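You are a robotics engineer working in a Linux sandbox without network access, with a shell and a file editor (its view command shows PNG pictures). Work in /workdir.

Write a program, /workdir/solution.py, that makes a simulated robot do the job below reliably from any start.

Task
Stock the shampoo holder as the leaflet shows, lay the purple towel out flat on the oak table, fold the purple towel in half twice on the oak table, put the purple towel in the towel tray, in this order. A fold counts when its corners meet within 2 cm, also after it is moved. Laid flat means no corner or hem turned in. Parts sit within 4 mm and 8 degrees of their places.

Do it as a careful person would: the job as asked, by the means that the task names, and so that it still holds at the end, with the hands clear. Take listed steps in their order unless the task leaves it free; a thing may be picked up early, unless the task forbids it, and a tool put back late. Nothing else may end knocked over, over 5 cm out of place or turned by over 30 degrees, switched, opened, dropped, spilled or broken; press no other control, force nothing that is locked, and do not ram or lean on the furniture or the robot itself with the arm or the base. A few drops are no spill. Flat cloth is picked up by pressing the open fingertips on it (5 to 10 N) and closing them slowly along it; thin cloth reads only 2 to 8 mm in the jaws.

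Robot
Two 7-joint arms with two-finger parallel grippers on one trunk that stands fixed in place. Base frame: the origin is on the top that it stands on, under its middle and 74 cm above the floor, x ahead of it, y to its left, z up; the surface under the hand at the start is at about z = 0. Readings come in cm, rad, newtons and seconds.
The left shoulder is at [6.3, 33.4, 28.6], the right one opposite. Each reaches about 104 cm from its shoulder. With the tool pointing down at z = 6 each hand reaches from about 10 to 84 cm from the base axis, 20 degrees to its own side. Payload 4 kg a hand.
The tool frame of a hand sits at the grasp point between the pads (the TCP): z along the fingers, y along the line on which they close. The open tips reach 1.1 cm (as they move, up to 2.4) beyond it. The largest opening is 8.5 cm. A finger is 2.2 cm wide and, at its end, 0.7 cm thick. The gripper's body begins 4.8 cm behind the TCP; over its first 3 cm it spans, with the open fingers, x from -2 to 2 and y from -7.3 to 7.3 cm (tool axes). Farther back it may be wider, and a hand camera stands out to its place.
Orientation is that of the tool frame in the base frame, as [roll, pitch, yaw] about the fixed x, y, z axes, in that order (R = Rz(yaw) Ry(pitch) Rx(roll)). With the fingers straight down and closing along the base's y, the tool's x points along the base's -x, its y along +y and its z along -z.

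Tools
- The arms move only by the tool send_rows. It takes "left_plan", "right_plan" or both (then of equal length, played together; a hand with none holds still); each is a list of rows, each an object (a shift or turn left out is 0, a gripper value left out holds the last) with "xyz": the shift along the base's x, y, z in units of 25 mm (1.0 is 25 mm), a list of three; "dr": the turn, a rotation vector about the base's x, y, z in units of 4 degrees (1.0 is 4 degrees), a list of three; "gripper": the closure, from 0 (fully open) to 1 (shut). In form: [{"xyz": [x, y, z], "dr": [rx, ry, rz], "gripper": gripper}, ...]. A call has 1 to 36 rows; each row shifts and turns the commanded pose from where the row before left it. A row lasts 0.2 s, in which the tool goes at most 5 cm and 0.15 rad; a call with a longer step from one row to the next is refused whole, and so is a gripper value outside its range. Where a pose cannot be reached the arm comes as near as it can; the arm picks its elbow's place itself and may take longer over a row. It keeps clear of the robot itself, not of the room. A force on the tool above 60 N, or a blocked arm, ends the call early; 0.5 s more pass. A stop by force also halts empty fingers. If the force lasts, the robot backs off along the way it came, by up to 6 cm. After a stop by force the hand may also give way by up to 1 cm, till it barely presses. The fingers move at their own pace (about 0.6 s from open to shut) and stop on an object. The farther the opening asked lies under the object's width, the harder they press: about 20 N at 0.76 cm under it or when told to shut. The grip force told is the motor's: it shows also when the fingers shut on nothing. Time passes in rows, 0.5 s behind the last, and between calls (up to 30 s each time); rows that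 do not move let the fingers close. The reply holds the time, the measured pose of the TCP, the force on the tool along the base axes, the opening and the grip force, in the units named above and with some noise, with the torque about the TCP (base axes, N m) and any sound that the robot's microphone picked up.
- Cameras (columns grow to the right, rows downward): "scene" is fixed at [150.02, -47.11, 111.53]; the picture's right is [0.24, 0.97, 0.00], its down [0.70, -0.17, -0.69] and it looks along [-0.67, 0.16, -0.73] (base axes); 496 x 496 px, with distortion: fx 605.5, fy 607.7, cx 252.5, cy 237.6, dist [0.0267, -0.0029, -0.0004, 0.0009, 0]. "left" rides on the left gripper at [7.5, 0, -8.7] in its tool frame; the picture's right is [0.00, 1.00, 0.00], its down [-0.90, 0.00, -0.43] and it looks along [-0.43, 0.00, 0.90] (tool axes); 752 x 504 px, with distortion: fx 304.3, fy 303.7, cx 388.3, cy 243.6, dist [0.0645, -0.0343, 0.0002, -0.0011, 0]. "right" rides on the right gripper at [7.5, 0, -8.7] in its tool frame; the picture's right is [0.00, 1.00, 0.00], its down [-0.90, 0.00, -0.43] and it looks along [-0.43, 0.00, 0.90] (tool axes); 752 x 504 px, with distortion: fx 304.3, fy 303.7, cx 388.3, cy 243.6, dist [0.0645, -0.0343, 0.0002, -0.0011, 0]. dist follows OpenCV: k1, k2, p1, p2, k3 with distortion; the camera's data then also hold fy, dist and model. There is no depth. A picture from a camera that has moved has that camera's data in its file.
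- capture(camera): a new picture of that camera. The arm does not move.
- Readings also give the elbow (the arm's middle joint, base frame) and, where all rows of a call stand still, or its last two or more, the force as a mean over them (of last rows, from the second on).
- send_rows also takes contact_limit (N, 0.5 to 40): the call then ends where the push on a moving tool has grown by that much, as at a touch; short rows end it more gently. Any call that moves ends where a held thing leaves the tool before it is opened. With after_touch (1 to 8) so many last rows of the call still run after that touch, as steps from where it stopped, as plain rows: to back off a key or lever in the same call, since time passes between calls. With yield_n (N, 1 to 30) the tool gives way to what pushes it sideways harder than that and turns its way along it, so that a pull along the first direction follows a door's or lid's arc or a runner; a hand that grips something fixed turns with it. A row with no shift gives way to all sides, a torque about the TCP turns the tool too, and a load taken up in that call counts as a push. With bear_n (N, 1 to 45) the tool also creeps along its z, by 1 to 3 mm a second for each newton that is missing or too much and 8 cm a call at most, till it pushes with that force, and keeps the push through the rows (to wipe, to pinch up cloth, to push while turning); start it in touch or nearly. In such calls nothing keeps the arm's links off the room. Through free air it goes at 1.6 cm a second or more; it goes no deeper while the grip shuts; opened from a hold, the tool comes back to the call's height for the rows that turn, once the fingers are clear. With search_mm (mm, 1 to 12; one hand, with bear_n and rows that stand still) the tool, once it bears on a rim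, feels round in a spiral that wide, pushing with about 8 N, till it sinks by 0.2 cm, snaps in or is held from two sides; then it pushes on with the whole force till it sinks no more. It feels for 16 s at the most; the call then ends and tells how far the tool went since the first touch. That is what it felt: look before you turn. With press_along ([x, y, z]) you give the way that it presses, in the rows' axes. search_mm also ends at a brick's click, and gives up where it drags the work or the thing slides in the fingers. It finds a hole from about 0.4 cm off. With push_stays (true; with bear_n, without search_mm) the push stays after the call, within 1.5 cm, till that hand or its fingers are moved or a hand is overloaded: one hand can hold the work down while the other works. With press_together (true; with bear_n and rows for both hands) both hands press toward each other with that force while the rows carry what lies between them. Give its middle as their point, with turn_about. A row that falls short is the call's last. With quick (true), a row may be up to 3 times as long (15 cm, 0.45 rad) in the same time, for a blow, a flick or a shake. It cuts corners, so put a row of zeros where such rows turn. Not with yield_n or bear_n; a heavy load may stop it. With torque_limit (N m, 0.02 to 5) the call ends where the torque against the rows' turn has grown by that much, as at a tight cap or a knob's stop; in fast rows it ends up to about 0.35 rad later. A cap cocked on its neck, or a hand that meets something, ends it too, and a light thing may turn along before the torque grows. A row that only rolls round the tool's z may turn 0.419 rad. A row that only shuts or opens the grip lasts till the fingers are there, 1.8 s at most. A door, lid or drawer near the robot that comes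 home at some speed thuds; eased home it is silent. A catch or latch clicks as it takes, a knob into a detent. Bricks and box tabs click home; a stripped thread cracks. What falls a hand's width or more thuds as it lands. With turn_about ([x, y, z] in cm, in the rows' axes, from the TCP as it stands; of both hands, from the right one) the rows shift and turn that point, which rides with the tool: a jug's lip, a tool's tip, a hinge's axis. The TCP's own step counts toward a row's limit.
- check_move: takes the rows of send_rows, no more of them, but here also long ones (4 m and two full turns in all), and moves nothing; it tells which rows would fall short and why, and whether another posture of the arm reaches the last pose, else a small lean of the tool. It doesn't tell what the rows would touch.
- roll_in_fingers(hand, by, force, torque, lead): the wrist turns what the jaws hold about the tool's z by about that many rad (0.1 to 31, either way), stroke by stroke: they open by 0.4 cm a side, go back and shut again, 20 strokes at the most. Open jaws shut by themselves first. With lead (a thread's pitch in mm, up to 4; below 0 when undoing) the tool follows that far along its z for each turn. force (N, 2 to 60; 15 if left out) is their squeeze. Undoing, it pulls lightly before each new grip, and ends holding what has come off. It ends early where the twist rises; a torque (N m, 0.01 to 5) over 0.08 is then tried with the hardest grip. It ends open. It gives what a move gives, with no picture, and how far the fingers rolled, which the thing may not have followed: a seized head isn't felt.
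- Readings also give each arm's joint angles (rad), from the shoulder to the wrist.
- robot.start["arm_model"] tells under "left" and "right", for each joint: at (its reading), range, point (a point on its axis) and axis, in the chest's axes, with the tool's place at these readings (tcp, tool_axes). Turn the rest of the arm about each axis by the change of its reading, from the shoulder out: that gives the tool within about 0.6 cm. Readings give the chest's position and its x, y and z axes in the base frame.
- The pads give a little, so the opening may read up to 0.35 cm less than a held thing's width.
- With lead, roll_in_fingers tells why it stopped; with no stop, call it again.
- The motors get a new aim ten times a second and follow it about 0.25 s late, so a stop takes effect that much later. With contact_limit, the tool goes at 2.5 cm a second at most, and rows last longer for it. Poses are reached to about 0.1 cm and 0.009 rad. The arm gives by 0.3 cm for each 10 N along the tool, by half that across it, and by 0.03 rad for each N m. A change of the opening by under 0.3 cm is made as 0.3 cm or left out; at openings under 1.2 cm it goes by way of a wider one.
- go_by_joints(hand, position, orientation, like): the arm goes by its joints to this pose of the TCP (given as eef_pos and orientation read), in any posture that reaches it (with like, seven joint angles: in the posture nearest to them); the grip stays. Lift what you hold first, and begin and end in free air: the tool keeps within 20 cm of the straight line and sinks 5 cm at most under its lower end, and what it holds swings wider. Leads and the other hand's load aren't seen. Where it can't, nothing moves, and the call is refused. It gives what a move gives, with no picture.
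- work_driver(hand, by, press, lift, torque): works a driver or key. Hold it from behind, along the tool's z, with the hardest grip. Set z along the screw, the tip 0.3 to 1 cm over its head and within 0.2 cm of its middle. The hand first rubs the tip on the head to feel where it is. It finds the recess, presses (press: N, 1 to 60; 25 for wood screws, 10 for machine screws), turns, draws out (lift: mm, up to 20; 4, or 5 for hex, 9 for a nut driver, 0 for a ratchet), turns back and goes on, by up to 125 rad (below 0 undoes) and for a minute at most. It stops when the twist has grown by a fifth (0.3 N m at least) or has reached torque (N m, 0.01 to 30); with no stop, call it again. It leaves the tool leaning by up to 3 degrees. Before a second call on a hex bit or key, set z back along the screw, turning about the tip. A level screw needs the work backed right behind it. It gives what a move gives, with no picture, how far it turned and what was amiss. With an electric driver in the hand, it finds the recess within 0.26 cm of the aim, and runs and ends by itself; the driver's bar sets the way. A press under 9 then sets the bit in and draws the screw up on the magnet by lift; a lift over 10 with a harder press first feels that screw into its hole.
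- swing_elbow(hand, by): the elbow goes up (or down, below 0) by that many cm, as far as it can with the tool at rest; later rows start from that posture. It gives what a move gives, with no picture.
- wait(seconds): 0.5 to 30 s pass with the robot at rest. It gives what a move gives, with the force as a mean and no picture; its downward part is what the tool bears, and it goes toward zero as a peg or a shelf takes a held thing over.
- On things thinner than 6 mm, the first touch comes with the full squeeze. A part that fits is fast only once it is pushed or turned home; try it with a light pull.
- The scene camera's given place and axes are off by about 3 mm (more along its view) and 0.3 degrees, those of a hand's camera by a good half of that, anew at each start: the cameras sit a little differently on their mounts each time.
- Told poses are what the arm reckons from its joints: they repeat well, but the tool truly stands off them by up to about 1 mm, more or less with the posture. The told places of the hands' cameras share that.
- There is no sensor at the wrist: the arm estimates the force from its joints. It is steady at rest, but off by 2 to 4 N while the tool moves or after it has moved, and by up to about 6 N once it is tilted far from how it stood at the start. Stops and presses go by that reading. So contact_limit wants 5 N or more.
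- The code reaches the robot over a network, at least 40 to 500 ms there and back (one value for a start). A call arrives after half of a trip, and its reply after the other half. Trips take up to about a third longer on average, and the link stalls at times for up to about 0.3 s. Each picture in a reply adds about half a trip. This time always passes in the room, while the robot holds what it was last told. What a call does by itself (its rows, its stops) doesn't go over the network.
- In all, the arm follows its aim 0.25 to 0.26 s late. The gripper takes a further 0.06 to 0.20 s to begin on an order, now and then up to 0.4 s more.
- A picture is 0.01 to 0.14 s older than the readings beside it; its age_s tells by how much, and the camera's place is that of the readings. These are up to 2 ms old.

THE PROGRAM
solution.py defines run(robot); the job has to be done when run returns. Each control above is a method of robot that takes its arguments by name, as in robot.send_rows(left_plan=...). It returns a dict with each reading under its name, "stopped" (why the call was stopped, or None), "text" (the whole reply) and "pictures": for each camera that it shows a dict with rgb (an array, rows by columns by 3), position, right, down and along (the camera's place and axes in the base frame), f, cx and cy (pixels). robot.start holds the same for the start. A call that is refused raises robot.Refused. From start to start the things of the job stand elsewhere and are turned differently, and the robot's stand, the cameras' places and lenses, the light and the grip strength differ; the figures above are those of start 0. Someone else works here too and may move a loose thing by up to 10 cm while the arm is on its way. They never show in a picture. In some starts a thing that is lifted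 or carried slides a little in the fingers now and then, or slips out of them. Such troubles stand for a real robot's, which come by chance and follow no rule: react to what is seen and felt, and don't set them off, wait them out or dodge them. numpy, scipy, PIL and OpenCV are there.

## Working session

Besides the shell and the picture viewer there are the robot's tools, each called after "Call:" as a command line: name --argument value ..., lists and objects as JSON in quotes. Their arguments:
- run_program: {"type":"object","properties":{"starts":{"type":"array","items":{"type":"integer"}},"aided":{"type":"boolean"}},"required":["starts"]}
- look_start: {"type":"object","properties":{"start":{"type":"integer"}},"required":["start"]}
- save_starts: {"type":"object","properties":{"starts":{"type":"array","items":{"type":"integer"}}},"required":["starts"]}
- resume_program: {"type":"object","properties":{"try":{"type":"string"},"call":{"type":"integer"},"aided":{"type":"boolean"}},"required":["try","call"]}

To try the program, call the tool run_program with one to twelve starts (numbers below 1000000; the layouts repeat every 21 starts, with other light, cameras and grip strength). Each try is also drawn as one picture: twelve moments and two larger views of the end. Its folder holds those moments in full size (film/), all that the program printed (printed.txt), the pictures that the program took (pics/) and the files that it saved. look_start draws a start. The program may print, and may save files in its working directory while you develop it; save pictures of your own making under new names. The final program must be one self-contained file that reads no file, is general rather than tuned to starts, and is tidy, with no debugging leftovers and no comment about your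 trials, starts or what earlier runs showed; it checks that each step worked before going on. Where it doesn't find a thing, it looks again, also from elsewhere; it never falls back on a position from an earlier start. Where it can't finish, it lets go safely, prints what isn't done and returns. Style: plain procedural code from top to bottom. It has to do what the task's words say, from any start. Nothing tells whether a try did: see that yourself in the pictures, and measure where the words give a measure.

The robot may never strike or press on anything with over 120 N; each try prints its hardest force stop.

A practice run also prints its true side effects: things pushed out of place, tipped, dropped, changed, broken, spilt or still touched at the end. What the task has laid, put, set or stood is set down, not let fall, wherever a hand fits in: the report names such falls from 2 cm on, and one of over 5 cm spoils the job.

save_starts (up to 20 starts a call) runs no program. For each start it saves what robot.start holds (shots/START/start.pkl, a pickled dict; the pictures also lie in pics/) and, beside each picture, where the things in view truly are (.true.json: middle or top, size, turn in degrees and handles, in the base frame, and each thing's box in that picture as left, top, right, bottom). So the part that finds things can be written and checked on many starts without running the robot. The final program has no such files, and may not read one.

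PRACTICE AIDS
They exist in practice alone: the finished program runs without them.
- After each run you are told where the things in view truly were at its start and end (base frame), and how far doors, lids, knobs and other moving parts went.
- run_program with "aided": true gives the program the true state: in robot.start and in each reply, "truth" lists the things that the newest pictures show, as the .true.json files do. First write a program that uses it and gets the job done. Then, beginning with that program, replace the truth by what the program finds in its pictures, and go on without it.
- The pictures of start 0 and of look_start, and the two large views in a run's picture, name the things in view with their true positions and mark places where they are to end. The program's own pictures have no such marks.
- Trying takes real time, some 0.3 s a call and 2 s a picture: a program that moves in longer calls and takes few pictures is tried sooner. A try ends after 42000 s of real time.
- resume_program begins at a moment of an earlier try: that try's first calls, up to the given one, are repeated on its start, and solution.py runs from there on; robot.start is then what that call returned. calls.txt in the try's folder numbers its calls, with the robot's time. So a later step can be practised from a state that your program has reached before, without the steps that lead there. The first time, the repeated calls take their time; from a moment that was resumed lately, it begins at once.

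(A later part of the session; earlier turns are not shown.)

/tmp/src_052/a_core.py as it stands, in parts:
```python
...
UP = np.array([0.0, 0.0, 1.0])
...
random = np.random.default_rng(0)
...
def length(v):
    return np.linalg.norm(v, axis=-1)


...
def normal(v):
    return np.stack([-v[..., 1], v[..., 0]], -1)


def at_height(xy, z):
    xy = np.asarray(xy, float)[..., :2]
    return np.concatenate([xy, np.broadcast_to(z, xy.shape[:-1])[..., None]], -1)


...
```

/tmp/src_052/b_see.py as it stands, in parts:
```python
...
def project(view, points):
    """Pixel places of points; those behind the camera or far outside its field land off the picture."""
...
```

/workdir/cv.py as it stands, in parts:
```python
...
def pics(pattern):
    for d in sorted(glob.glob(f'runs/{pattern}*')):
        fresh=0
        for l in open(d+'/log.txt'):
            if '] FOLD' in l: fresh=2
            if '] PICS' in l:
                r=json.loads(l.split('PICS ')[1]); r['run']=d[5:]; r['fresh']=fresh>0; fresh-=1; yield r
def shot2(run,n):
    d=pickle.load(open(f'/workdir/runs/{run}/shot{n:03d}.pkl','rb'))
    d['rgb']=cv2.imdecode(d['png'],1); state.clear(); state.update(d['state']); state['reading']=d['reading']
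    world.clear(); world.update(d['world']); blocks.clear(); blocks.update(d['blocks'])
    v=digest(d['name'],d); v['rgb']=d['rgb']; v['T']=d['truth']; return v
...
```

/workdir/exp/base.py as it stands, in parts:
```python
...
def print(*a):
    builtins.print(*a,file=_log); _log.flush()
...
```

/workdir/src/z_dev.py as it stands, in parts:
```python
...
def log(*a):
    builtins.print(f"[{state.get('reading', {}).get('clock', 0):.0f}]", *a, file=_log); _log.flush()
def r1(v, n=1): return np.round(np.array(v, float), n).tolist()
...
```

```bash
cd /workdir; cat exp/n1.py exp/q0.py exp/q1.py; cat fit4.py; cat cv.py
```

```text
import json
def corners_now():
    tt(); return np.array(TRUTH['purple towel']['own_corners'])
LOOKS = np.array([tool(h, t, r) for h in HEADINGS for t in np.arange(-1.0, 0.7, 0.2) for r in (-0.4, 0, 0.4)])
LENS = np.array([(0, 1, 0), (-0.9, 0, -0.43), (-0.43, 0, 0.9)])
def look_from(eye, target):
    x, y, z = (((target - eye) @ LOOKS) @ LENS.T).T
    rot = LOOKS[(abs(x) < 0.8 * z) & (y > -0.5 * z) & (y < 0)]; pos = eye - rot @ CAMERA; best = (0, None)
    for h in HANDS:
        r = np.minimum.reduce([slack(h, pos, rot), clearance(h, (pos, rot), OPEN, alone=True) - 1.5, pos[:, 2] - 5])
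        tw = abs(posture(h, pos, rot)[4] - posture(h, *pose(h))[4])
        sc = np.where(r > 0, 10 + 2 * np.minimum(r, 1.5) - 0.5 * tw + rot[:, 2, 2] * -1 - 0.05 * length(pos - pose(h)[0]), 0)
        if len(sc) and sc.max() > best[0]: best = (sc.max(), h, (pos[sc.argmax()], rot[sc.argmax()]))
    if best[1] is None: return None
    park(other(best[1])); travel(best[1], best[2], OPEN); tt(); return look(best[1])
def pictures(tag, corner, ways, lay, spec):
    floor = 0.45 * (within(world['tray'], TRAY, corner) > 0); got = {}
    for az, el, d in spec:
        az, el = np.radians([az, el]); t = at_height(corner - 0.5 * ways.sum(0), floor + 1.0)
        try:
            if look_from(t + d * at_height(np.cos(el) * direction(az) @ ways, np.sin(el)), t): got[f'{np.degrees(az):.0f}_{np.degrees(el):.0f}'] = state['shots']
        except Trouble as e: log('view', e)
    log('PICS', json.dumps(dict(tag=tag, corner=r1(corner, 2), ways=r1(ways, 4), lay=[int(i) for i in lay], shots=got, floor=float(floor))))
def back_to_table(outline, ways):
    style = dict(TUG, ending=0.0); edge = rim_point(outline, world['towel'][:2], -ways[0]); start = held_point(edge, ways[0], style)[:2]; H = 17.5; plans = []
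    for to in (direction(world['spread'][2]), -direction(world['spread'][2])):
        swing = bearing(to) - bearing(ways[0]); end = world['spread'][:2] - (H - 11 + 2) * to
        tips = [at_height(start + s * ways[0], z) for s, z in ((0.5, 4.5), (H - 8, H - 4), (H - 3, H + 6))]
        tips += [at_height(end + s * to, z) for s, z in ((H + 4, H + 6), (H + 2, H + 2), (H - 4, H - 3), (3, 5.5), (0, 2.4))]
        for h in HANDS:
            plans.append(plan_hands({h: [((edge, ways[0], f, style), tips, [f] * 3 + [f + swing] * 5, 0.0) for f in bearing(ways[0]) + np.array([1, -1]) * np.pi / 2]}) + (swing, end + (H - 11) * to))
    plan = cheapest(plans)
    if plan[1] is None: raise Trouble('no way back')
    h = list(plan[1])[0]; R = plan[2][h]; take_towel(*plan[1:3]); carry_towel({h: R[1:4]}); travel(h, R[4], load=HANGING, ignore=['towel'], step=2.5); carry_towel({h: R[5:]}); release_towel([h], 6.0)
    ways = ways @ turned(plan[3] * UP)[:2, :2].T; note_towel(np.r_[plan[4], bearing(ways[0])], TOWEL / 2); return ways
def run(robot):
    state.update(robot=robot, reading=robot.start, setbacks=0, aided=bool(robot.start.get('truth')))
    for t in robot.start.get('truth') or []: TRUTH[t['name']] = t
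    pick = np.random.default_rng(int(abs(robot.start['pictures']['scene']['position'][0]) * 1e4))
    try:
        for h in HANDS: straighten(h, overhead(h, *SURVEY[0]))
        survey(); locate_tray(); choose_spread(); state['lays'] = []; rounds = 0
        while state['reading']['clock'] < 720:
            try:
                outline = observe_towel(); corners = flat_corners(outline)
                if corners is None:
                    open_further(outline, min(0.12 * max(rounds - 2, 0), 0.7)); rounds += 1
                    continue
                rounds = 0; C0 = corners_now(); V.update(v2=float(pick.choice([4.5, 6.7])))
                plan = plan_first_fold(corners); perform(plan, 5.5)
                outline = observe_towel(0.9); C1 = corners_now(); stage_of(outline, 0); ways = own_ways(plan[3])
                top = [i for i in range(4) if length(C1[i] - C0[i]) > 10]
                perform(plan_second_fold(corner_of(outline, ways * [[-1], [1]]), corner_of(outline, ways), ways[1]), 6.5); w = state['laid']
                note_towel(world['towel'] + np.r_[TOWEL[0] / 4 * ways[0], 0], TOWEL / 2); state['lays'] = [world['towel'][None, :2]] * 3
                outline = observe_towel(1.4); C = corners_now(); stage_of(outline, 1); ways = own_ways(ways)
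                moved = [i for i in range(4) if length(C[i] - C1[i]) > 15]
                if len(moved) != 2 or len(top) != 2 or len(set(moved) & set(top)) != 1: log('ODD'); continue
                lay = [[i for i in range(4) if (i in moved) == a and (i in top) == b][0] for a, b in ((0, 0), (0, 1), (1, 1), (1, 0))]
                log('FOLD', json.dumps(dict(v2=V['v2'], w=w, ways=r1(ways, 4), C=[r1(c[lay], 2) for c in (C0, C1, C)])))
                while length(C[:, None, :2] - C[:, :2]).max() < 5.5 and C[:, 2].max() < 3.5 and state['reading']['clock'] < 830:
                    corner = corner_of(outline, ways)
                    pictures('table', corner, ways, lay, ((45, 89, 18), (45, 60, 17), (45, 33, 19), (0, 28, 19), (90, 28, 19)))
                    P = dict(stays=int(pick.choice([1, -1])), v3=float(pick.choice([2.6, 3.3])), tw=float(pick.choice([5.0, 6.5])), tv=float(pick.choice([0.0, 2.5])), rel=int(pick.choice([0, 1])))
                    RIDGE.update(stays=P['stays'], pin=1.3 if P['stays'] < 0 else 9.3); TUG.update(width=P['tw'], pin=P['tw'] - 0.7); V.update(v3=P['v3'], at=(8.3, 5.8 - P['v3']))
                    cost, grips, routes, laid = plan_carry(corner, ways); log('carry plan', r1(cost))
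                    if grips is None: raise Trouble('no carry')
                    h = list(grips)[0]; R = routes[h]; rec = dict(P, hand=h, C=[], w=[], lean=[], top=[], tag=[])
                    def mark(tag, ways):
                        c = corners_now()[lay]; rec['C'].append(r1(np.c_[(c[:, :2] - c[0, :2]) @ ways.T, c[:, 2]], 2)); rec['w'].append(opening(h)); rec['lean'].append(r1(ways @ pose(h)[1][:2, 2], 2)); rec['top'].append(TRUTH['purple towel']['top_z']); rec['tag'].append(tag)
                    try:
                        mark('start', ways); take_towel(grips, routes); mark('shut', ways); carry_towel({h: R[1:4]}, 1.5)
                        travel(h, R[4], load=HANGING, ignore=['towel'], step=2.5); carry_towel({h: R[5:8]}, 1.2); carry_towel({h: R[8:]}, 0.6); mark('down', laid)
                        if P['rel']:
                            p, r = pose(h); gaps = np.r_[np.linspace(2.5, 8.0, 7), 8.0, 8.0, 8.0]
                            pts = [p + at_height(-(g - 1.8) / 2 * laid[0], 0.3 * (g - 1.8) - 2.4 + fingertip(g)) for g in gaps[:7]]
                            pts += [pts[-1] + at_height(a * laid[0], z) for a, z in ((0.8, 1), (1.0, 3.5), (1.0, 7))]
                            play({h: (np.array(pts), np.array([r] * 10))}, gaps)
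                        else: release_towel([h], 8.5)
                        mark('free', laid); note_towel(np.r_[world['tray'][:2], bearing(laid[0])], TOWEL / 2); outline = observe_towel(1.9); ways = laid
                        rec['box'] = [r1(box_of(outline)[1], 1)]; rec['yaw'] = [r1(wrap(2 * (world['towel'][2] - bearing(laid[0]))) / 2, 2)]
                        line = corner_of(outline, laid) - (6.7 - P['tv']) * laid[1] - 9 * laid[0]; edge = rim_point(outline, line, -laid[0])
                        rec['spine'] = r1(laid @ (edge - world['tray'][:2]), 1)
                        cost, grips, routes = plan_tug(edge, laid[0])
                        if grips is None: raise Trouble('no tug')
                        h = list(grips)[0]; take_towel(grips, routes); mark('tshut', laid); carry_towel({h: routes[h][1:]}, 0.8); mark('pulled', laid); release_towel([h], P['tw'] + 0.5)
                        outline = observe_towel(1.9); ways = own_ways(laid); mark('end', ways); rec['box'].append(r1(box_of(outline)[1], 1)); rec['yaw'].append(r1(wrap(2 * (world['towel'][2] - bearing(laid[0]))) / 2, 2))
                        rec['corner'] = r1(laid @ (corner_of(outline, ways) - world['tray'][:2]), 1); rec['in'] = r1(within(world['tray'], TRAY, outline).min()); rec['open'] = TRUTH['purple towel']['lies_open']
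                    finally: log('REC', json.dumps(rec))
                    pictures('tray', corner_of(outline, ways), ways, lay, ((45, 89, 18), (45, 60, 17), (90, 40, 19)))
                    if state['reading']['clock'] > 770: break
                    ways = back_to_table(outline, ways); outline = observe_towel(1.4); C = corners_now(); ways = own_ways(ways)
            except Trouble as t:
                log('TROUBLE', t); set_towel_down()
    except Exception: log(traceback.format_exc())
import json
def corners_now():
    tt(); return np.array(TRUTH['purple towel']['own_corners'])
def offsets():
    C = corners_now()[state['lay']]; return np.c_[(C[:, :2] - C[0, :2]) @ state['ways'].T, C[:, 2]], C
def report(tag):
    D, C = offsets(); f = lambda x: ' '.join(f'{a:5.1f}' for a in x)
    log(f"REP {tag:7} {length(D[:, None, :2] - D[:, :2]).max():.1f} u {f(D[1:, 0])}  v {f(D[1:, 1])}  z {f(D[:, 2])} top {TRUTH['purple towel']['top_z']} open {TRUTH['purple towel']['lies_open']} at {f(state['ways'] @ (C[0, :2] - world['tray'][:2]))} w {min(opening(h) for h in HANDS)}")
def snap(tag, cams):
    for c in cams:
        im = np.asarray(call('capture', camera=c)['pictures'][c]['rgb'])[..., ::-1].copy(); state['snaps'] = n = state.get('snaps', 0) + 1
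        cv2.imwrite(f'f{n:02d}_{c[0]}_{tag}.png', im)
    report(tag)
def carry(outline):
    cost, grips, routes, laid = plan_carry(corner_of(outline, state['ways']), state['ways']); log('carry plan', r1(cost))
    if grips is None: raise Trouble('no carry')
    h = list(grips)[0]; R = routes[h]; take_towel(grips, routes); carry_towel({h: R[1:4]}, 1.5)
    travel(h, R[4], load=HANGING, ignore=['towel'], step=2.5); carry_towel({h: R[5:8]}, 1.2); carry_towel({h: R[8:]}, 0.6); state['ways'] = laid; report('down')
    release_towel([h], 8.5); note_towel(np.r_[world['tray'][:2] + (V['at'][0] - 7) * laid[0], bearing(laid[0])], TOWEL / 2); snap('free', ['scene']); return h
def tug(outline):
    laid = state['ways']; edge = rim_point(outline, world['towel'][:2], -laid[0]); log('spine', r1(laid @ (edge - world['tray'][:2])))
    cost, grips, routes = plan_tug(edge, laid[0])
    if grips is None: raise Trouble('no tug')
    h = list(grips)[0]; take_towel(grips, routes); carry_towel({h: routes[h][1:]}, 0.8); release_towel([h], 6.0); report('tugged')
    note_towel(np.r_[world['tray'][:2], bearing(laid[0])], TOWEL / 2)
def pats(corner, low=2.2):
    W = state['ways']; tips = [at_height(corner - (u, 6.2) @ W, z) for u in (19.5, 16.5, 14, 11.5, 9, 6.5, 4) for z in (6.5, low, 6.5)]
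    touch([tips[0] + 2 * UP] + tips, W[1], 7.0, 1.5); report('pats')
def jog(corner, k, by):
    W = state['ways']; p = corner - 2.6 * W[1 - k]
    touch([at_height(p + (s + 1.1) * W[k], z) for s, z in ((0.7, 8), (0.7, 0.6), (-by, 0.6), (0.7, 0.6), (0.7, 8))], W[1 - k], 1.5, 0.7); report('jog' + 'uv'[k])
def drag(corner, shift, u=6.0, low=2.1):
    W = state['ways']; p = corner - (u, 5.0) @ W; shift = np.array(shift)
    touch([at_height(p + s * shift @ W, z) for s, z in ((0, 8), (0, low), (1, low), (1, 8))], W[1], 4.0, 0.6); log('drag by', r1(shift, 2)); report('drag')
def corner_now(outline=None):
    D, C = offsets(); W = state['ways']; return C[0, :2] + D[:, :2].max(0) @ W
def centre(gain=1.2, **o):
    D, C = offsets(); e = D[:2, :2].mean(0) - D[2:, :2].mean(0); drag(corner_now(), np.clip(gain * e, -3, 3), **o)
def begin(robot):
    restore(robot); outline = observe_towel(1.4); C = corners_now(); state['lay'] = list(np.argsort(C[:, 2]))
    W = direction(world['towel'][2] + np.array([0, np.pi / 2])); state['ways'] = W * np.sign(W @ (C.mean(0)[:2] - world['towel'][:2]))[:, None]; report('start'); return outline
def run(robot):
    try:
        h = carry(begin(robot)); outline = observe_towel(1.9); snap('seen', [h]); tug(outline); outline = observe_towel(1.9); snap('tugged', [h]); state['ways'] = own_ways(state['ways'])
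        pats(corner_now()); snap('pats', ['scene']); centre(); jog(corner_now(), 0, 1.5); jog(corner_now(), 1, 1.2); observe_towel(1.9); snap('end', [h, 'scene'])
    except Exception: log(traceback.format_exc())
from cv import *
import sys
H=int(os.environ.get('H',44)); PAR=dict(tau=0.3,sil=0.12,prior=1.0,n=2500,starts=4,g=0.12)
PAR.update(eval(os.environ.get('PAR','{}')))
def patch_of(view, origin, axes):
    """A square of the view round the origin: gains for a border between neighbours, for being cloth, and the camera's matrix."""
    centre = project(view, origin); half = H
    cut = lambda image: cv2.getRectSubPix(np.asarray(image, np.float32), (2 * half + 1, 2 * half + 1), tuple(np.round(centre).tolist()))
    colour = np.log(cv2.GaussianBlur(np.stack([cut(view['rgb'][..., k]) for k in range(3)], -1), (0, 0), 0.8) + 12)
    sharp = [length(np.diff(colour, axis=k, append=0)) for k in (0, 1)]
    sharp = [s - ndimage.median_filter(s, size) for s, size in zip(sharp, ((11, 1), (1, 11)))]
    y, x = np.mgrid[-half:half + 1, -half:half + 1]
    weight = cut(view['usable']) * np.clip((half - 2 - np.hypot(x, y)) / 14, 0, 1)
    gains = [weight * (np.tanh(np.maximum(s, 0) / PAR['g']) - PAR['tau']) for s in sharp]
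    cloth = weight * (2 * cut(view['purple']) - 1) * PAR['sil']
    probe = np.array(list(itertools.product((-4, -1, 2), (-4, -1, 2), (-2, 0, 2))), float)
    px = project(view, origin + probe @ axes) - np.round(centre) + half
    depth = (origin + probe @ axes - view['position']) @ view['axes'][2]
    matrix = np.linalg.lstsq(np.c_[probe, np.ones(len(probe))], np.c_[px * depth[:, None], depth], rcond=None)[0]
    return np.array(gains + [cloth], np.float32), matrix
LEG=7.0
SLAB=np.array([(u,v,z) for z in (0.24,-0.24) for u,v in ((0,0),(0,-LEG),(-LEG,-LEG),(-LEG,0))])
FACES=np.array([(0,1,5,4),(0,3,7,4),(0,1,2,3)])
SPREAD=np.array([1.2,1.2,0.35,0.15,0.15,0.06])
def fit_layers(views, origin, axes, init=None):
    patches=[patch_of(v,origin,axes) for v in views]; side=2*H+1
    G=np.concatenate([p[0] for p in patches],1); M=np.array([p[1] for p in patches])
    nominal=np.zeros((4,6)); nominal[:,2]=np.arange(4)*0.6-0.85
    def draw(layer,k):
        u,v,z,su,sv,yaw=layer
        pts=SLAB@np.array([[1,yaw,su],[-yaw,1,sv],[0,0,1]])+(u,v,z)
        q=pts@M[:,:3]+M[:,3:]; px=np.round(16*q[...,:2]/q[...,2:]).astype(np.int32)[:,FACES]
        im=np.zeros((len(M),side,side),np.uint8)
        for i in range(len(M)):
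            for j in range(3): cv2.fillConvexPoly(im[i],px[i,j],3*k+j+1,shift=4)
        return im.reshape(-1,side)
    def score(ims,P,G):
        L=np.maximum(np.maximum(ims[0],ims[1]),np.maximum(ims[2],ims[3]))
        s=np.vdot(G[0,:-1],L[1:]!=L[:-1])+np.vdot(G[1,:,:-1],L[:,1:]!=L[:,:-1])+np.vdot(G[2],L>0)
        return s-PAR['prior']*len(M)*(((P-nominal)/SPREAD)**2).sum()
    Gs=[np.array([cv2.GaussianBlur(cv2.dilate(g,np.ones((d,d))) if i<2 else g,(0,0),s) for i,g in enumerate(G)]) for s,d in ((1.5,3),(0.8,1),(0.4,1))]
    out=[]
    for st in range(PAR['starts']):
        P=nominal+random.normal(0,0.4,(4,6))*SPREAD if init is None else init.copy(); ims=[draw(P[k],k) for k in range(4)]
        for ph,(Gp,T) in enumerate(zip(Gs,(3.0,1.5,0.3))):
            cur=score(ims,P,Gp)
            for it in range(PAR['n']//3):
                k=it%4; Q=P.copy(); Q[k]+=random.normal(0,1,6)*SPREAD*np.exp(random.uniform(-3,0))*(random.random(6)<0.5)
                new=ims.copy(); new[k]=draw(Q[k],k); s=score(new,Q,Gp)
                if s>cur-T*random.exponential(): P,ims,cur=Q,new,s
        out.append((cur,P,ims))
    out.sort(key=lambda o:-o[0]); return out,G
def spread(C): return length(C[:,None,:2]-C[:,:2]).max()
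def case(r,keys):
    views=[shot2(r['run'],r['shots'][k]) for k in keys if k in r['shots']]
    W=np.array(r['ways']); axes=np.vstack([at_height(W,0.0),UP]); origin=at_height(np.array(r['corner'])-0.7*W[0]-0.5*W[1],r['floor']+1.2)
    C=(np.array(views[0]['T']['purple towel']['own_corners'])[r['lay']]-origin)@axes.T
    return views,origin,axes,C
if __name__=='__main__':
    rows=[]; E=[]
    for r in pics(sys.argv[1]):
        if r['tag']!=sys.argv[2] or not r['fresh']: continue
        views,origin,axes,C=case(r,sys.argv[3:]); t=time.time(); out,G=fit_layers(views,origin,axes); s,P,ims=out[0]
        I=np.zeros((4,6)); I[:,:3]=C; o2=fit_layers(views,origin,axes,I)[0] if os.environ.get('TRUE') else out
        e=length(P[:,:2]-C[:,:2]); E.append(e)
        print(r['run'][4:].ljust(8),len(views),'true %.1f est %.1f'%(spread(C),spread(P)),'err',r1(e),'d14',r1(P[3,:2]-P[0,:2]-C[3,:2]+C[0,:2]),'scores',[int(o[0]) for o in out],'true init',int(o2[0][0]),r1(length(o2[0][1][:,:2]-C[:,:2])),'%.0fs'%(time.time()-t),flush=True)
        L=np.max(ims,0); b=(L!=np.roll(L,-1,0))|(L!=np.roll(L,-1,1))
        rgb=np.vstack([cv2.getRectSubPix(v['rgb'][...,::-1].copy(),(2*H+1,2*H+1),tuple(np.round(project(v,origin)).tolist())) for v in views]); rgb=np.clip(rgb*1.4,0,255).astype(np.uint8)
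        o=rgb.copy(); o[b]=(0,255,0); g=np.repeat(np.clip((np.maximum(G[0],G[1])+0.3)*255,0,255).astype(np.uint8)[...,None],3,2)
        im=np.hstack([o,g]); rows.append(np.vstack([im,np.zeros(((2*H+1)*len(sys.argv[3:])-len(im),im.shape[1],3),np.uint8)]))
    print('mean err',r1(np.mean(E,0),2))
    rows+=[np.zeros_like(rows[0])]*(-len(rows)%4)
    cv2.imwrite('v/m.png',cv2.resize(np.vstack([np.hstack(rows[i:i+4]) for i in range(0,len(rows),4)]),None,fx=2,fy=2,interpolation=cv2.INTER_NEAREST))
# cv.py RUN tag key : crops round the corner
from dev import *
import json
def pics(pattern):
    for d in sorted(glob.glob(f'runs/{pattern}*')):
        fresh=0
        for l in open(d+'/log.txt'):
            if '] FOLD' in l: fresh=2
            if '] PICS' in l:
                r=json.loads(l.split('PICS ')[1]); r['run']=d[5:]; r['fresh']=fresh>0; fresh-=1; yield r
def shot2(run,n):
    d=pickle.load(open(f'/workdir/runs/{run}/shot{n:03d}.pkl','rb'))
    d['rgb']=cv2.imdecode(d['png'],1); state.clear(); state.update(d['state']); state['reading']=d['reading']
    world.clear(); world.update(d['world']); blocks.clear(); blocks.update(d['blocks'])
    v=digest(d['name'],d); v['rgb']=d['rgb']; v['T']=d['truth']; return v
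COL=[(255,0,0),(0,255,0),(0,255,255),(0,0,255)]
def crop(r,key,half=70,sc=2.5,mark=True):
    v=shot2(r['run'],r['shots'][key]); C=np.array(v['T']['purple towel']['own_corners'])[r['lay']]
    c=project(v,C.mean(0)); im=cv2.getRectSubPix(v['rgb'][...,::-1].copy(),(2*half,2*half),(float(c[0]),float(c[1])))
    im=cv2.resize(np.clip(im*1.5,0,255).astype(np.uint8),None,fx=sc,fy=sc,interpolation=cv2.INTER_CUBIC)
    if mark:
        for p,col in zip(project(v,C),COL): cv2.circle(im,tuple(((p-c+half)*sc).astype(int).tolist()),2,col,-1)
    cv2.putText(im,r['run'][4:]+' '+key,(3,14),0,0.45,(0,0,0),1); return im
if __name__=='__main__':
    ims=[crop(r,k) for r in pics(sys.argv[1]) if r['tag']==sys.argv[2] and r['fresh'] for k in sys.argv[3:] if k in r['shots']]
    n=4; ims+=[np.zeros_like(ims[0])]*(-len(ims)%n)
    cv2.imwrite('v/m.png',np.vstack([np.hstack(ims[i:i+n]) for i in range(0,len(ims),n)][:4]))
```

```bash
cd /workdir; sed -i 's/np.int32)\[:,FACES\]/np.int32)[:,FACES].copy(order="C")/' fit4.py; time TRUE=1 timeout 550 python3 fit4.py 053 table 45_89 90_28 0_28 2>&1 | tail -30
```

```text
start0   3 true 1.6 est 2.7 err [1.4, 0.4, 0.6, 0.8] d14 [0.3, -0.8] scores [1005, 998, 996, 982] true init 1032 [1.6, 0.5, 0.5, 1.8] 2s
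start1   3 true 1.2 est 1.2 err [0.2, 0.1, 0.1, 0.2] d14 [-0.0, 0.2] scores [1090, 1040, 980, 949] true init 1081 [0.2, 0.1, 0.1, 0.2] 2s
start12  3 true 2.1 est 2.2 err [0.3, 0.7, 2.2, 0.2] d14 [0.0, 0.4] scores [631, 615, 601, 569] true init 700 [1.5, 0.2, 0.2, 0.2] 2s
start13  3 true 2.2 est 0.9 err [1.6, 0.7, 0.4, 0.3] d14 [-1.4, 0.4] scores [688, 675, 633, 629] true init 723 [0.2, 0.2, 0.2, 0.3] 2s
start13  3 true 1.5 est 1.2 err [0.3, 0.2, 0.2, 1.6] d14 [1.5, 0.7] scores [846, 837, 833, 797] true init 865 [0.4, 0.2, 0.2, 0.3] 2s
start18  3 true 1.9 est 1.7 err [0.2, 0.0, 0.7, 0.1] d14 [-0.1, -0.2] scores [712, 663, 659, 647] true init 798 [0.2, 0.1, 0.1, 0.1] 2s
start19  3 true 1.4 est 1.9 err [1.4, 1.8, 0.1, 0.2] d14 [-1.6, -0.0] scores [970, 959, 950, 924] true init 984 [0.6, 0.0, 0.2, 0.1] 2s
start5   3 true 1.6 est 1.6 err [0.6, 0.7, 1.3, 0.1] d14 [-0.6, 0.1] scores [990, 981, 912, 903] true init 1023 [0.3, 0.1, 0.2, 0.2] 2s
start6   3 true 1.5 est 1.7 err [0.2, 0.2, 0.8, 0.2] d14 [-0.0, 0.0] scores [879, 867, 840, 807] true init 921 [0.1, 0.2, 0.2, 0.2] 2s
start8   3 true 1.3 est 1.5 err [0.3, 0.5, 0.4, 0.2] d14 [0.2, 0.1] scores [861, 850, 846, 837] true init 871 [0.4, 0.1, 0.3, 0.2] 2s
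start9   3 true 2.1 est 2.1 err [0.1, 0.9, 0.2, 0.2] d14 [-0.1, -0.1] scores [820, 818, 809, 789] true init 877 [0.2, 1.0, 0.2, 0.2] 2s
mean err [0.6, 0.56, 0.64, 0.37]
real	0m20.630s
user	0m20.421s
sys	0m0.234s
```

View /workdir/v/m.png

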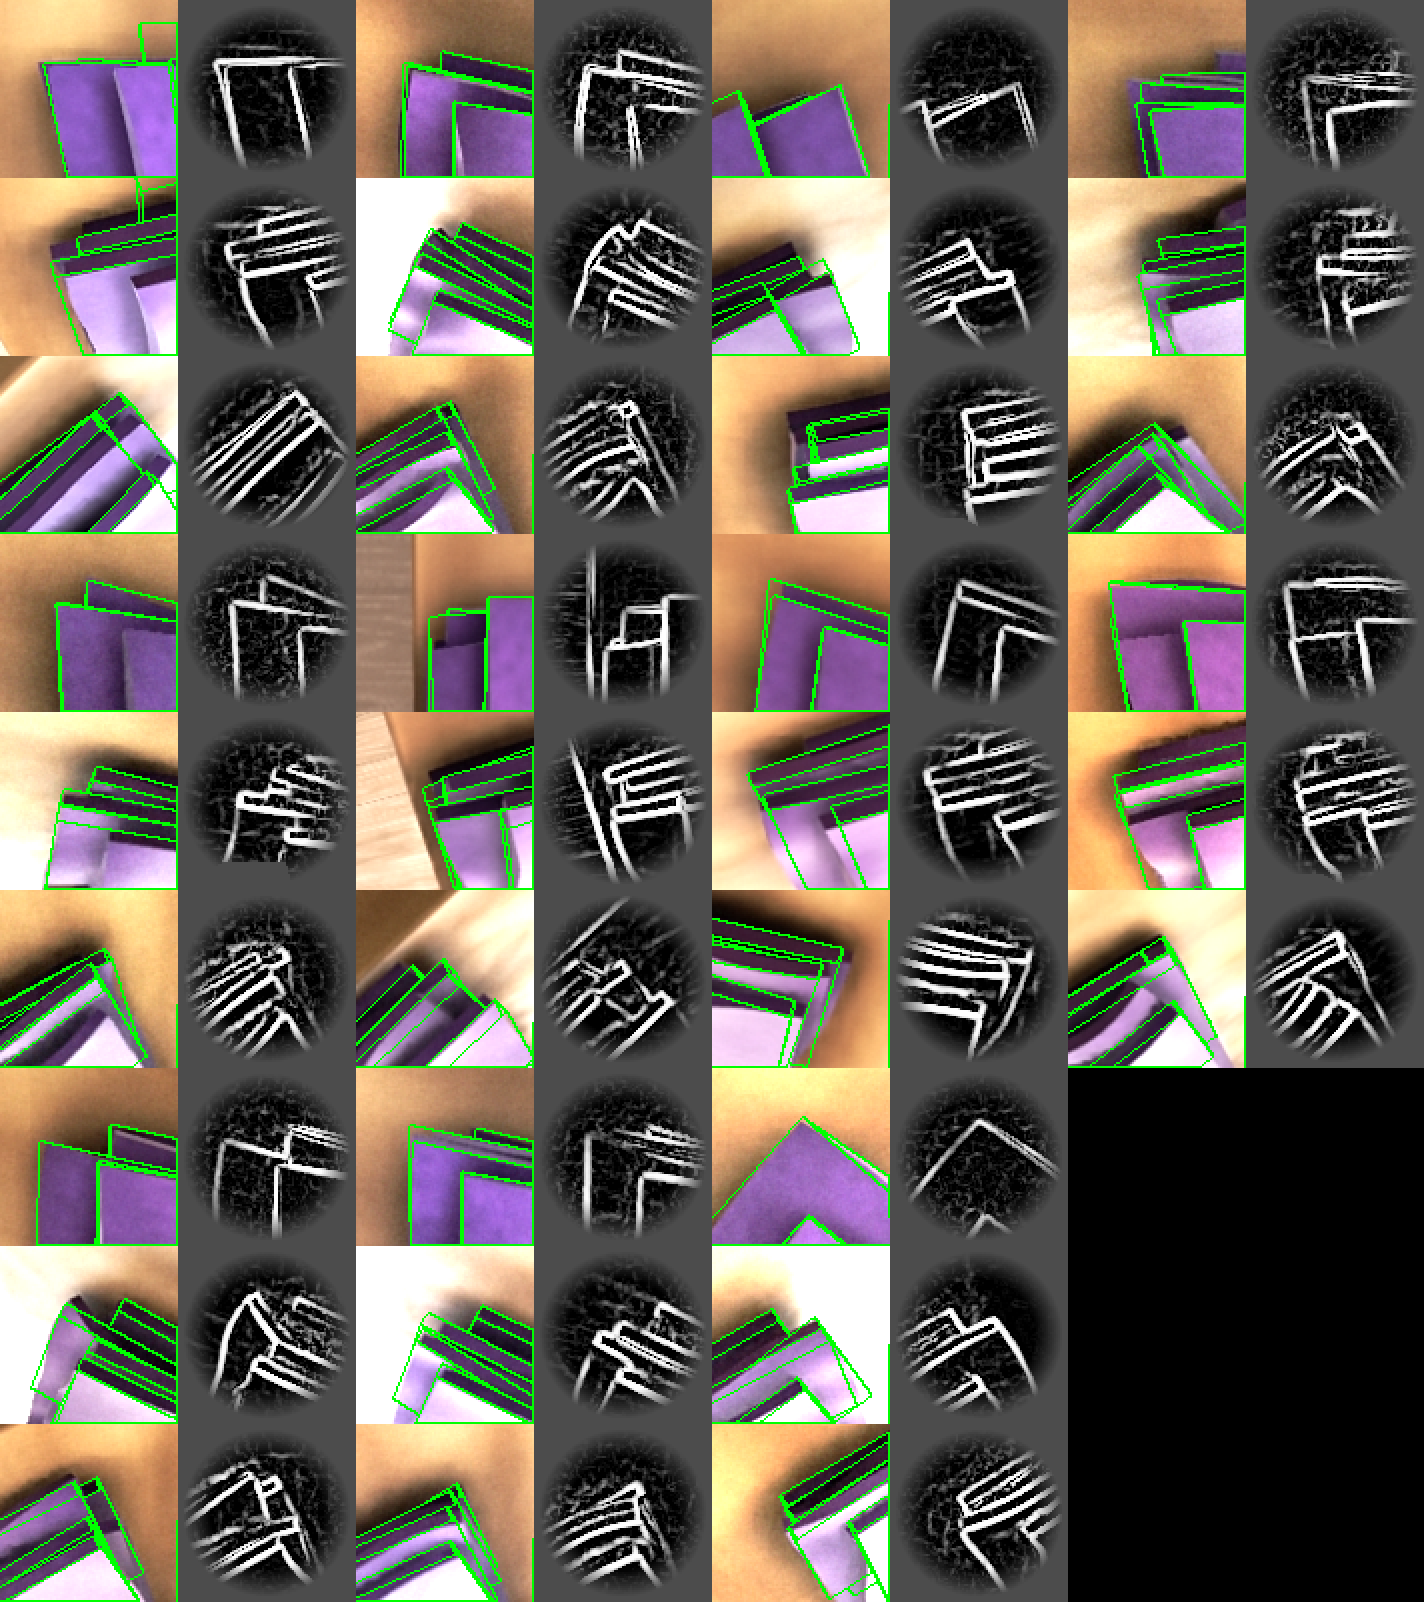

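```bash
cd /workdir; cat > fit5.py <<'EOF'
from cv import *
import sys
H=int(os.environ.get('H',52)); PAR=dict(tau=0.3,sil=0.12,prior=1.0,n=400,pop=12,gen=10,g=0.12,T=3.0,gap=10.0,taper=14,th=0.24)
PAR.update(eval(os.environ.get('PAR','{}')))
def patch_of(view, origin, axes):
    centre = project(view, origin); half = H
    cut = lambda image: cv2.getRectSubPix(np.asarray(image, np.float32), (2 * half + 1, 2 * half + 1), tuple(np.round(centre).tolist()))
    colour = np.log(cv2.GaussianBlur(np.stack([cut(view['rgb'][..., k]) for k in range(3)], -1), (0, 0), 0.8) + 12)
    sharp = [length(np.diff(colour, axis=k, append=0)) for k in (0, 1)]
    sharp = [s - ndimage.median_filter(s, size) for s, size in zip(sharp, ((11, 1), (1, 11)))]
    y, x = np.mgrid[-half:half + 1, -half:half + 1]
    weight = cut(view['usable']) * np.clip((half - 2 - np.hypot(x, y)) / PAR['taper'], 0, 1)
    gains = [weight * (np.tanh(np.maximum(s, 0) / PAR['g']) - PAR['tau']) for s in sharp]
    cloth = weight * (2 * cut(view['purple']) - 1) * PAR['sil']
    probe = np.array(list(itertools.product((-4, -1, 2), (-4, -1, 2), (-2, 0, 2))), float)
    px = project(view, origin + probe @ axes) - np.round(centre) + half
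    depth = (origin + probe @ axes - view['position']) @ view['axes'][2]
    matrix = np.linalg.lstsq(np.c_[probe, np.ones(len(probe))], np.c_[px * depth[:, None], depth], rcond=None)[0]
    return np.array(gains + [cloth], np.float32), matrix
LEG=9.0
SLAB=np.array([(u,v,z) for z in (PAR['th'],-PAR['th']) for u,v in ((0,0),(0,-LEG),(-LEG,-LEG),(-LEG,0))])
FACES=np.array([(0,1,5,4),(0,3,7,4),(0,1,2,3)])
SPREAD=np.array([1.2,1.2,0.35,0.15,0.15,0.06])
def fit_layers(views, origin, axes, init=None):
    patches=[patch_of(v,origin,axes) for v in views]; side=2*H+1
    G=np.concatenate([p[0] for p in patches],1); M=np.array([p[1] for p in patches])
    nominal=np.zeros((4,6)); nominal[:,2]=np.arange(4)*0.6-0.85
    def draw(layer,k):
        u,v,z,su,sv,yaw=layer
        pts=SLAB@np.array([[1,yaw,su],[-yaw,1,sv],[0,0,1]])+(u,v,z)
        q=pts@M[:,:3]+M[:,3:]; px=np.round(16*q[...,:2]/q[...,2:]).astype(np.int32)[:,FACES].copy()
        im=np.zeros((len(M),side,side),np.uint8)
        for i in range(len(M)):
            for j in range(3): cv2.fillConvexPoly(im[i],px[i,j],3*k+j+1,shift=4)
        return im.reshape(-1,side)
    def score(ims,P,G):
        L=np.maximum(np.maximum(ims[0],ims[1]),np.maximum(ims[2],ims[3]))
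        s=np.vdot(G[0,:-1],L[1:]!=L[:-1])+np.vdot(G[1,:,:-1],L[:,1:]!=L[:,:-1])+np.vdot(G[2],L>0)
        return s-len(M)*(PAR['prior']*(((P-nominal)/SPREAD)**2).sum()+PAR['gap']*np.maximum(0.45-np.diff(P[:,2]),0).sum()*10)
    Gs=[np.array([cv2.GaussianBlur(cv2.dilate(g,np.ones((d,d))) if i<2 else g,(0,0),s) for i,g in enumerate(G)]) for s,d in ((1.5,3),(0.8,1),(0.4,1))]
    def anneal(P,Gp,T,n,big):
        ims=[draw(P[k],k) for k in range(4)]; cur=score(ims,P,Gp)
        for it in range(n):
            k=it%4; Q=P.copy(); Q[k]+=random.normal(0,1,6)*SPREAD*big*np.exp(random.uniform(-3,0))*(random.random(6)<0.5)
            new=ims.copy(); new[k]=draw(Q[k],k); s=score(new,Q,Gp)
            if s>cur-T*(1-it/n)*random.exponential(): P,ims,cur=Q,new,s
        return cur,P,ims
    n=PAR['n']; key=lambda o:-o[0]
    if init is not None: return [anneal(anneal(init,Gs[1],1,2*n,0.3)[1],Gs[2],0.3,n,0.2)],G
    pop=[anneal(anneal(nominal+random.normal(0,0.5,(4,6))*SPREAD,Gs[0],PAR['T'],n,1.5)[1],Gs[1],1.5,n,1.0) for _ in range(PAR['pop'])]
    for g in range(PAR['gen']*PAR['pop']//2):
        i=random.integers(len(pop)); cur,P,ims=pop[i]; donors=np.concatenate([p[1] for p in pop]); best=(-1e9,)
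        k=g%4
        for d in donors:
            Q=P.copy(); Q[k]=d; Q[k,2]=P[k,2] if abs(d[2]-nominal[k,2])>0.5 else d[2]
            if length(Q[k,:2]-P[k,:2])<0.3: continue
            new=ims.copy(); new[k]=draw(Q[k],k); s=score(new,Q,Gs[0])+8*random.normal()
            if s>best[0]: best=(s,Q)
        if len(best)<2: continue
        pop[i]=min(pop[i],anneal(best[1],Gs[1],1.5,n,1.0),key=key)
        if g%(2*PAR['pop'])==2*PAR['pop']-1: pop=sorted(pop,key=key); pop[-len(pop)//3:]=pop[:-(-len(pop)//3)]
    pop=sorted((anneal(p[1],Gs[2],0.5,n,0.3) for p in sorted(pop,key=key)[:4]),key=key)
    return pop,G
def spread(C): return length(C[:,None,:2]-C[:,:2]).max()
def case(r,keys):
    views=[shot2(r['run'],r['shots'][k]) for k in keys if k in r['shots']]
    W=np.array(r['ways']); axes=np.vstack([at_height(W,0.0),UP]); origin=at_height(np.array(r['corner'])-0.7*W[0]-0.5*W[1],r['floor']+1.2)
    C=(np.array(views[0]['T']['purple towel']['own_corners'])[r['lay']]-origin)@axes.T
    return views,origin,axes,C
def one(r):
        views,origin,axes,C=case(r,sys.argv[3:]); t=time.time(); out,G=fit_layers(views,origin,axes); s,P,ims=out[0]; t=time.time()-t
        I=np.zeros((4,6)); I[:,:3]=C; o2=fit_layers(views,origin,axes,I)[0]
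        e=length(P[:,:2]-C[:,:2])
        print(r['run'][4:].ljust(8),len(views),'true %.1f est %.1f'%(spread(C),spread(P)),'err',r1(e),'scores',[int(o[0]) for o in out],'true init',int(o2[0][0]),r1(length(o2[0][1][:,:2]-C[:,:2])),'%.0fs'%t,flush=True)
        L=np.max(ims,0); b=(L!=np.roll(L,-1,0))|(L!=np.roll(L,-1,1))
        rgb=np.vstack([cv2.getRectSubPix(v['rgb'][...,::-1].copy(),(2*H+1,2*H+1),tuple(np.round(project(v,origin)).tolist())) for v in views]); rgb=np.clip(rgb*1.4,0,255).astype(np.uint8)
        o=rgb.copy(); o[b]=(0,255,0)
        im=np.hstack([o,rgb]); return e,np.vstack([im,np.zeros(((2*H+1)*len(sys.argv[3:])-len(im),im.shape[1],3),np.uint8)]),spread(P)-spread(C)
if __name__=='__main__':
    import multiprocessing as mp; cv2.setNumThreads(1)
    R=[r for r in pics(sys.argv[1]) if r['tag']==sys.argv[2] and (r['fresh'] or os.environ.get('ALL'))]
    with mp.Pool(2) as p: E,rows,S=map(list,zip(*p.map(one,R,1)))
    print('mean err',r1(np.mean(E,0),2),'n>0.5',(np.array(E)>0.5).sum(0),'spread err',r1([np.mean(S),np.std(S)],2))
    rows=rows[:12]; rows+=[np.zeros_like(rows[0])]*(-len(rows)%4)
    cv2.imwrite('v/m.png',cv2.resize(np.vstack([np.hstack(rows[i:i+4]) for i in range(0,len(rows),4)]),None,fx=1.7,fy=1.7,interpolation=cv2.INTER_NEAREST))
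EOF
export OMP_NUM_THREADS=1 OPENBLAS_NUM_THREADS=1; time timeout 550 python3 fit5.py 053 table 45_89 90_28 0_28 2>&1 | tail -30;  time timeout 550 python3 fit5.py 053 table 45_89 90_28 0_28 45_33 45_60 2>&1 | tail -30
```

```text
start1   3 true 1.2 est 1.3 err [0.2, 0.1, 0.1, 0.3] scores [1423, 1419, 1415, 1413] true init 1371 [0.3, 0.1, 0.1, 0.2] 4s
start0   3 true 1.6 est 0.9 err [0.4, 0.3, 0.5, 2.0] scores [1315, 1310, 1276, 1274] true init 1170 [0.4, 0.4, 0.4, 1.1] 4s
start12  3 true 2.1 est 2.0 err [1.2, 0.2, 0.3, 0.2] scores [967, 959, 940, 936] true init 894 [0.6, 0.1, 0.2, 0.2] 4s
start13  3 true 2.2 est 2.3 err [0.2, 0.2, 0.4, 0.3] scores [1002, 1000, 998, 987] true init 992 [0.2, 0.2, 0.4, 0.3] 4s
start13  3 true 1.5 est 1.5 err [0.3, 0.2, 0.2, 0.2] scores [1121, 1109, 1105, 1103] true init 1094 [0.3, 0.3, 0.2, 0.2] 4s
start18  3 true 1.9 est 1.9 err [0.3, 0.1, 0.0, 0.1] scores [1081, 1071, 1058, 1054] true init 1030 [0.7, 0.1, 0.1, 0.1] 4s
start19  3 true 1.4 est 0.5 err [1.3, 0.5, 0.1, 0.9] scores [1306, 1283, 1271, 1262] true init 1268 [0.3, 0.0, 0.1, 0.1] 4s
start5   3 true 1.6 est 1.7 err [0.5, 0.1, 0.2, 0.1] scores [1308, 1302, 1293, 1271] true init 1201 [0.2, 0.0, 0.7, 0.1] 4s
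start6   3 true 1.5 est 1.7 err [0.2, 0.2, 0.2, 0.2] scores [1185, 1173, 1172, 1169] true init 1188 [0.2, 0.2, 0.2, 0.2] 4s
start8   3 true 1.3 est 1.5 err [0.3, 0.5, 1.4, 0.2] scores [1179, 1175, 1155, 1148] true init 1110 [0.5, 0.4, 0.3, 0.2] 4s
start9   3 true 2.1 est 2.1 err [0.2, 0.2, 0.1, 0.3] scores [1199, 1195, 1193, 1185] true init 1119 [0.1, 0.1, 0.1, 0.3] 4s
mean err [0.46, 0.23, 0.32, 0.42] n>0.5 [3 0 1 2] spread err [-0.1, 0.34]
start0   4 true 1.6 est 3.4 err [2.1, 0.4, 0.7, 1.9] scores [1767, 1759, 1757, 1748] true init 1582 [0.5, 0.7, 0.6, 0.5] 4s
start1   5 true 1.2 est 1.2 err [0.2, 0.1, 0.0, 0.2] scores [2430, 2417, 2415, 2407] true init 2324 [0.3, 0.0, 0.1, 0.2] 5s
start12  5 true 2.1 est 2.1 err [0.2, 0.1, 0.2, 0.1] scores [1576, 1574, 1558, 1557] true init 1565 [1.0, 0.2, 0.2, 0.1] 5s
start13  5 true 2.2 est 2.4 err [0.2, 0.2, 0.4, 0.3] scores [1710, 1710, 1703, 1690] true init 1671 [0.2, 0.2, 0.4, 0.1] 5s
start18  4 true 1.9 est 1.9 err [0.0, 0.1, 0.1, 0.1] scores [1451, 1446, 1446, 1438] true init 1429 [0.0, 0.1, 0.0, 0.1] 4s
start13  5 true 1.5 est 1.5 err [0.4, 0.2, 0.2, 0.3] scores [1897, 1884, 1877, 1853] true init 1820 [0.2, 0.3, 0.2, 0.2] 5s
start5   4 true 1.6 est 1.6 err [0.1, 0.0, 0.2, 0.1] scores [1773, 1762, 1757, 1750] true init 1721 [0.1, 0.1, 0.2, 0.1] 4s
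start19  5 true 1.4 est 1.2 err [0.5, 0.1, 0.2, 0.6] scores [2006, 2004, 2004, 1990] true init 2022 [0.5, 0.2, 0.2, 0.3] 5s
start6   5 true 1.5 est 1.7 err [0.2, 0.2, 0.2, 0.1] scores [2077, 2063, 2061, 2051] true init 2070 [0.2, 0.2, 0.2, 0.1] 5s
start8   5 true 1.3 est 1.5 err [0.3, 0.2, 0.3, 0.2] scores [2005, 2000, 1998, 1992] true init 1868 [0.3, 0.7, 0.2, 0.2] 5s
start9   5 true 2.1 est 2.2 err [0.2, 0.8, 0.2, 0.3] scores [1851, 1851, 1845, 1839] true init 1728 [0.8, 0.1, 0.1, 0.2] 5s
mean err [0.4, 0.21, 0.24, 0.37] n>0.5 [1 1 1 2] spread err [0.19, 0.54]
real	0m24.528s
user	0m43.735s
sys	0m0.448s

real	0m32.624s
user	0m58.474s
sys	0m0.479s
```

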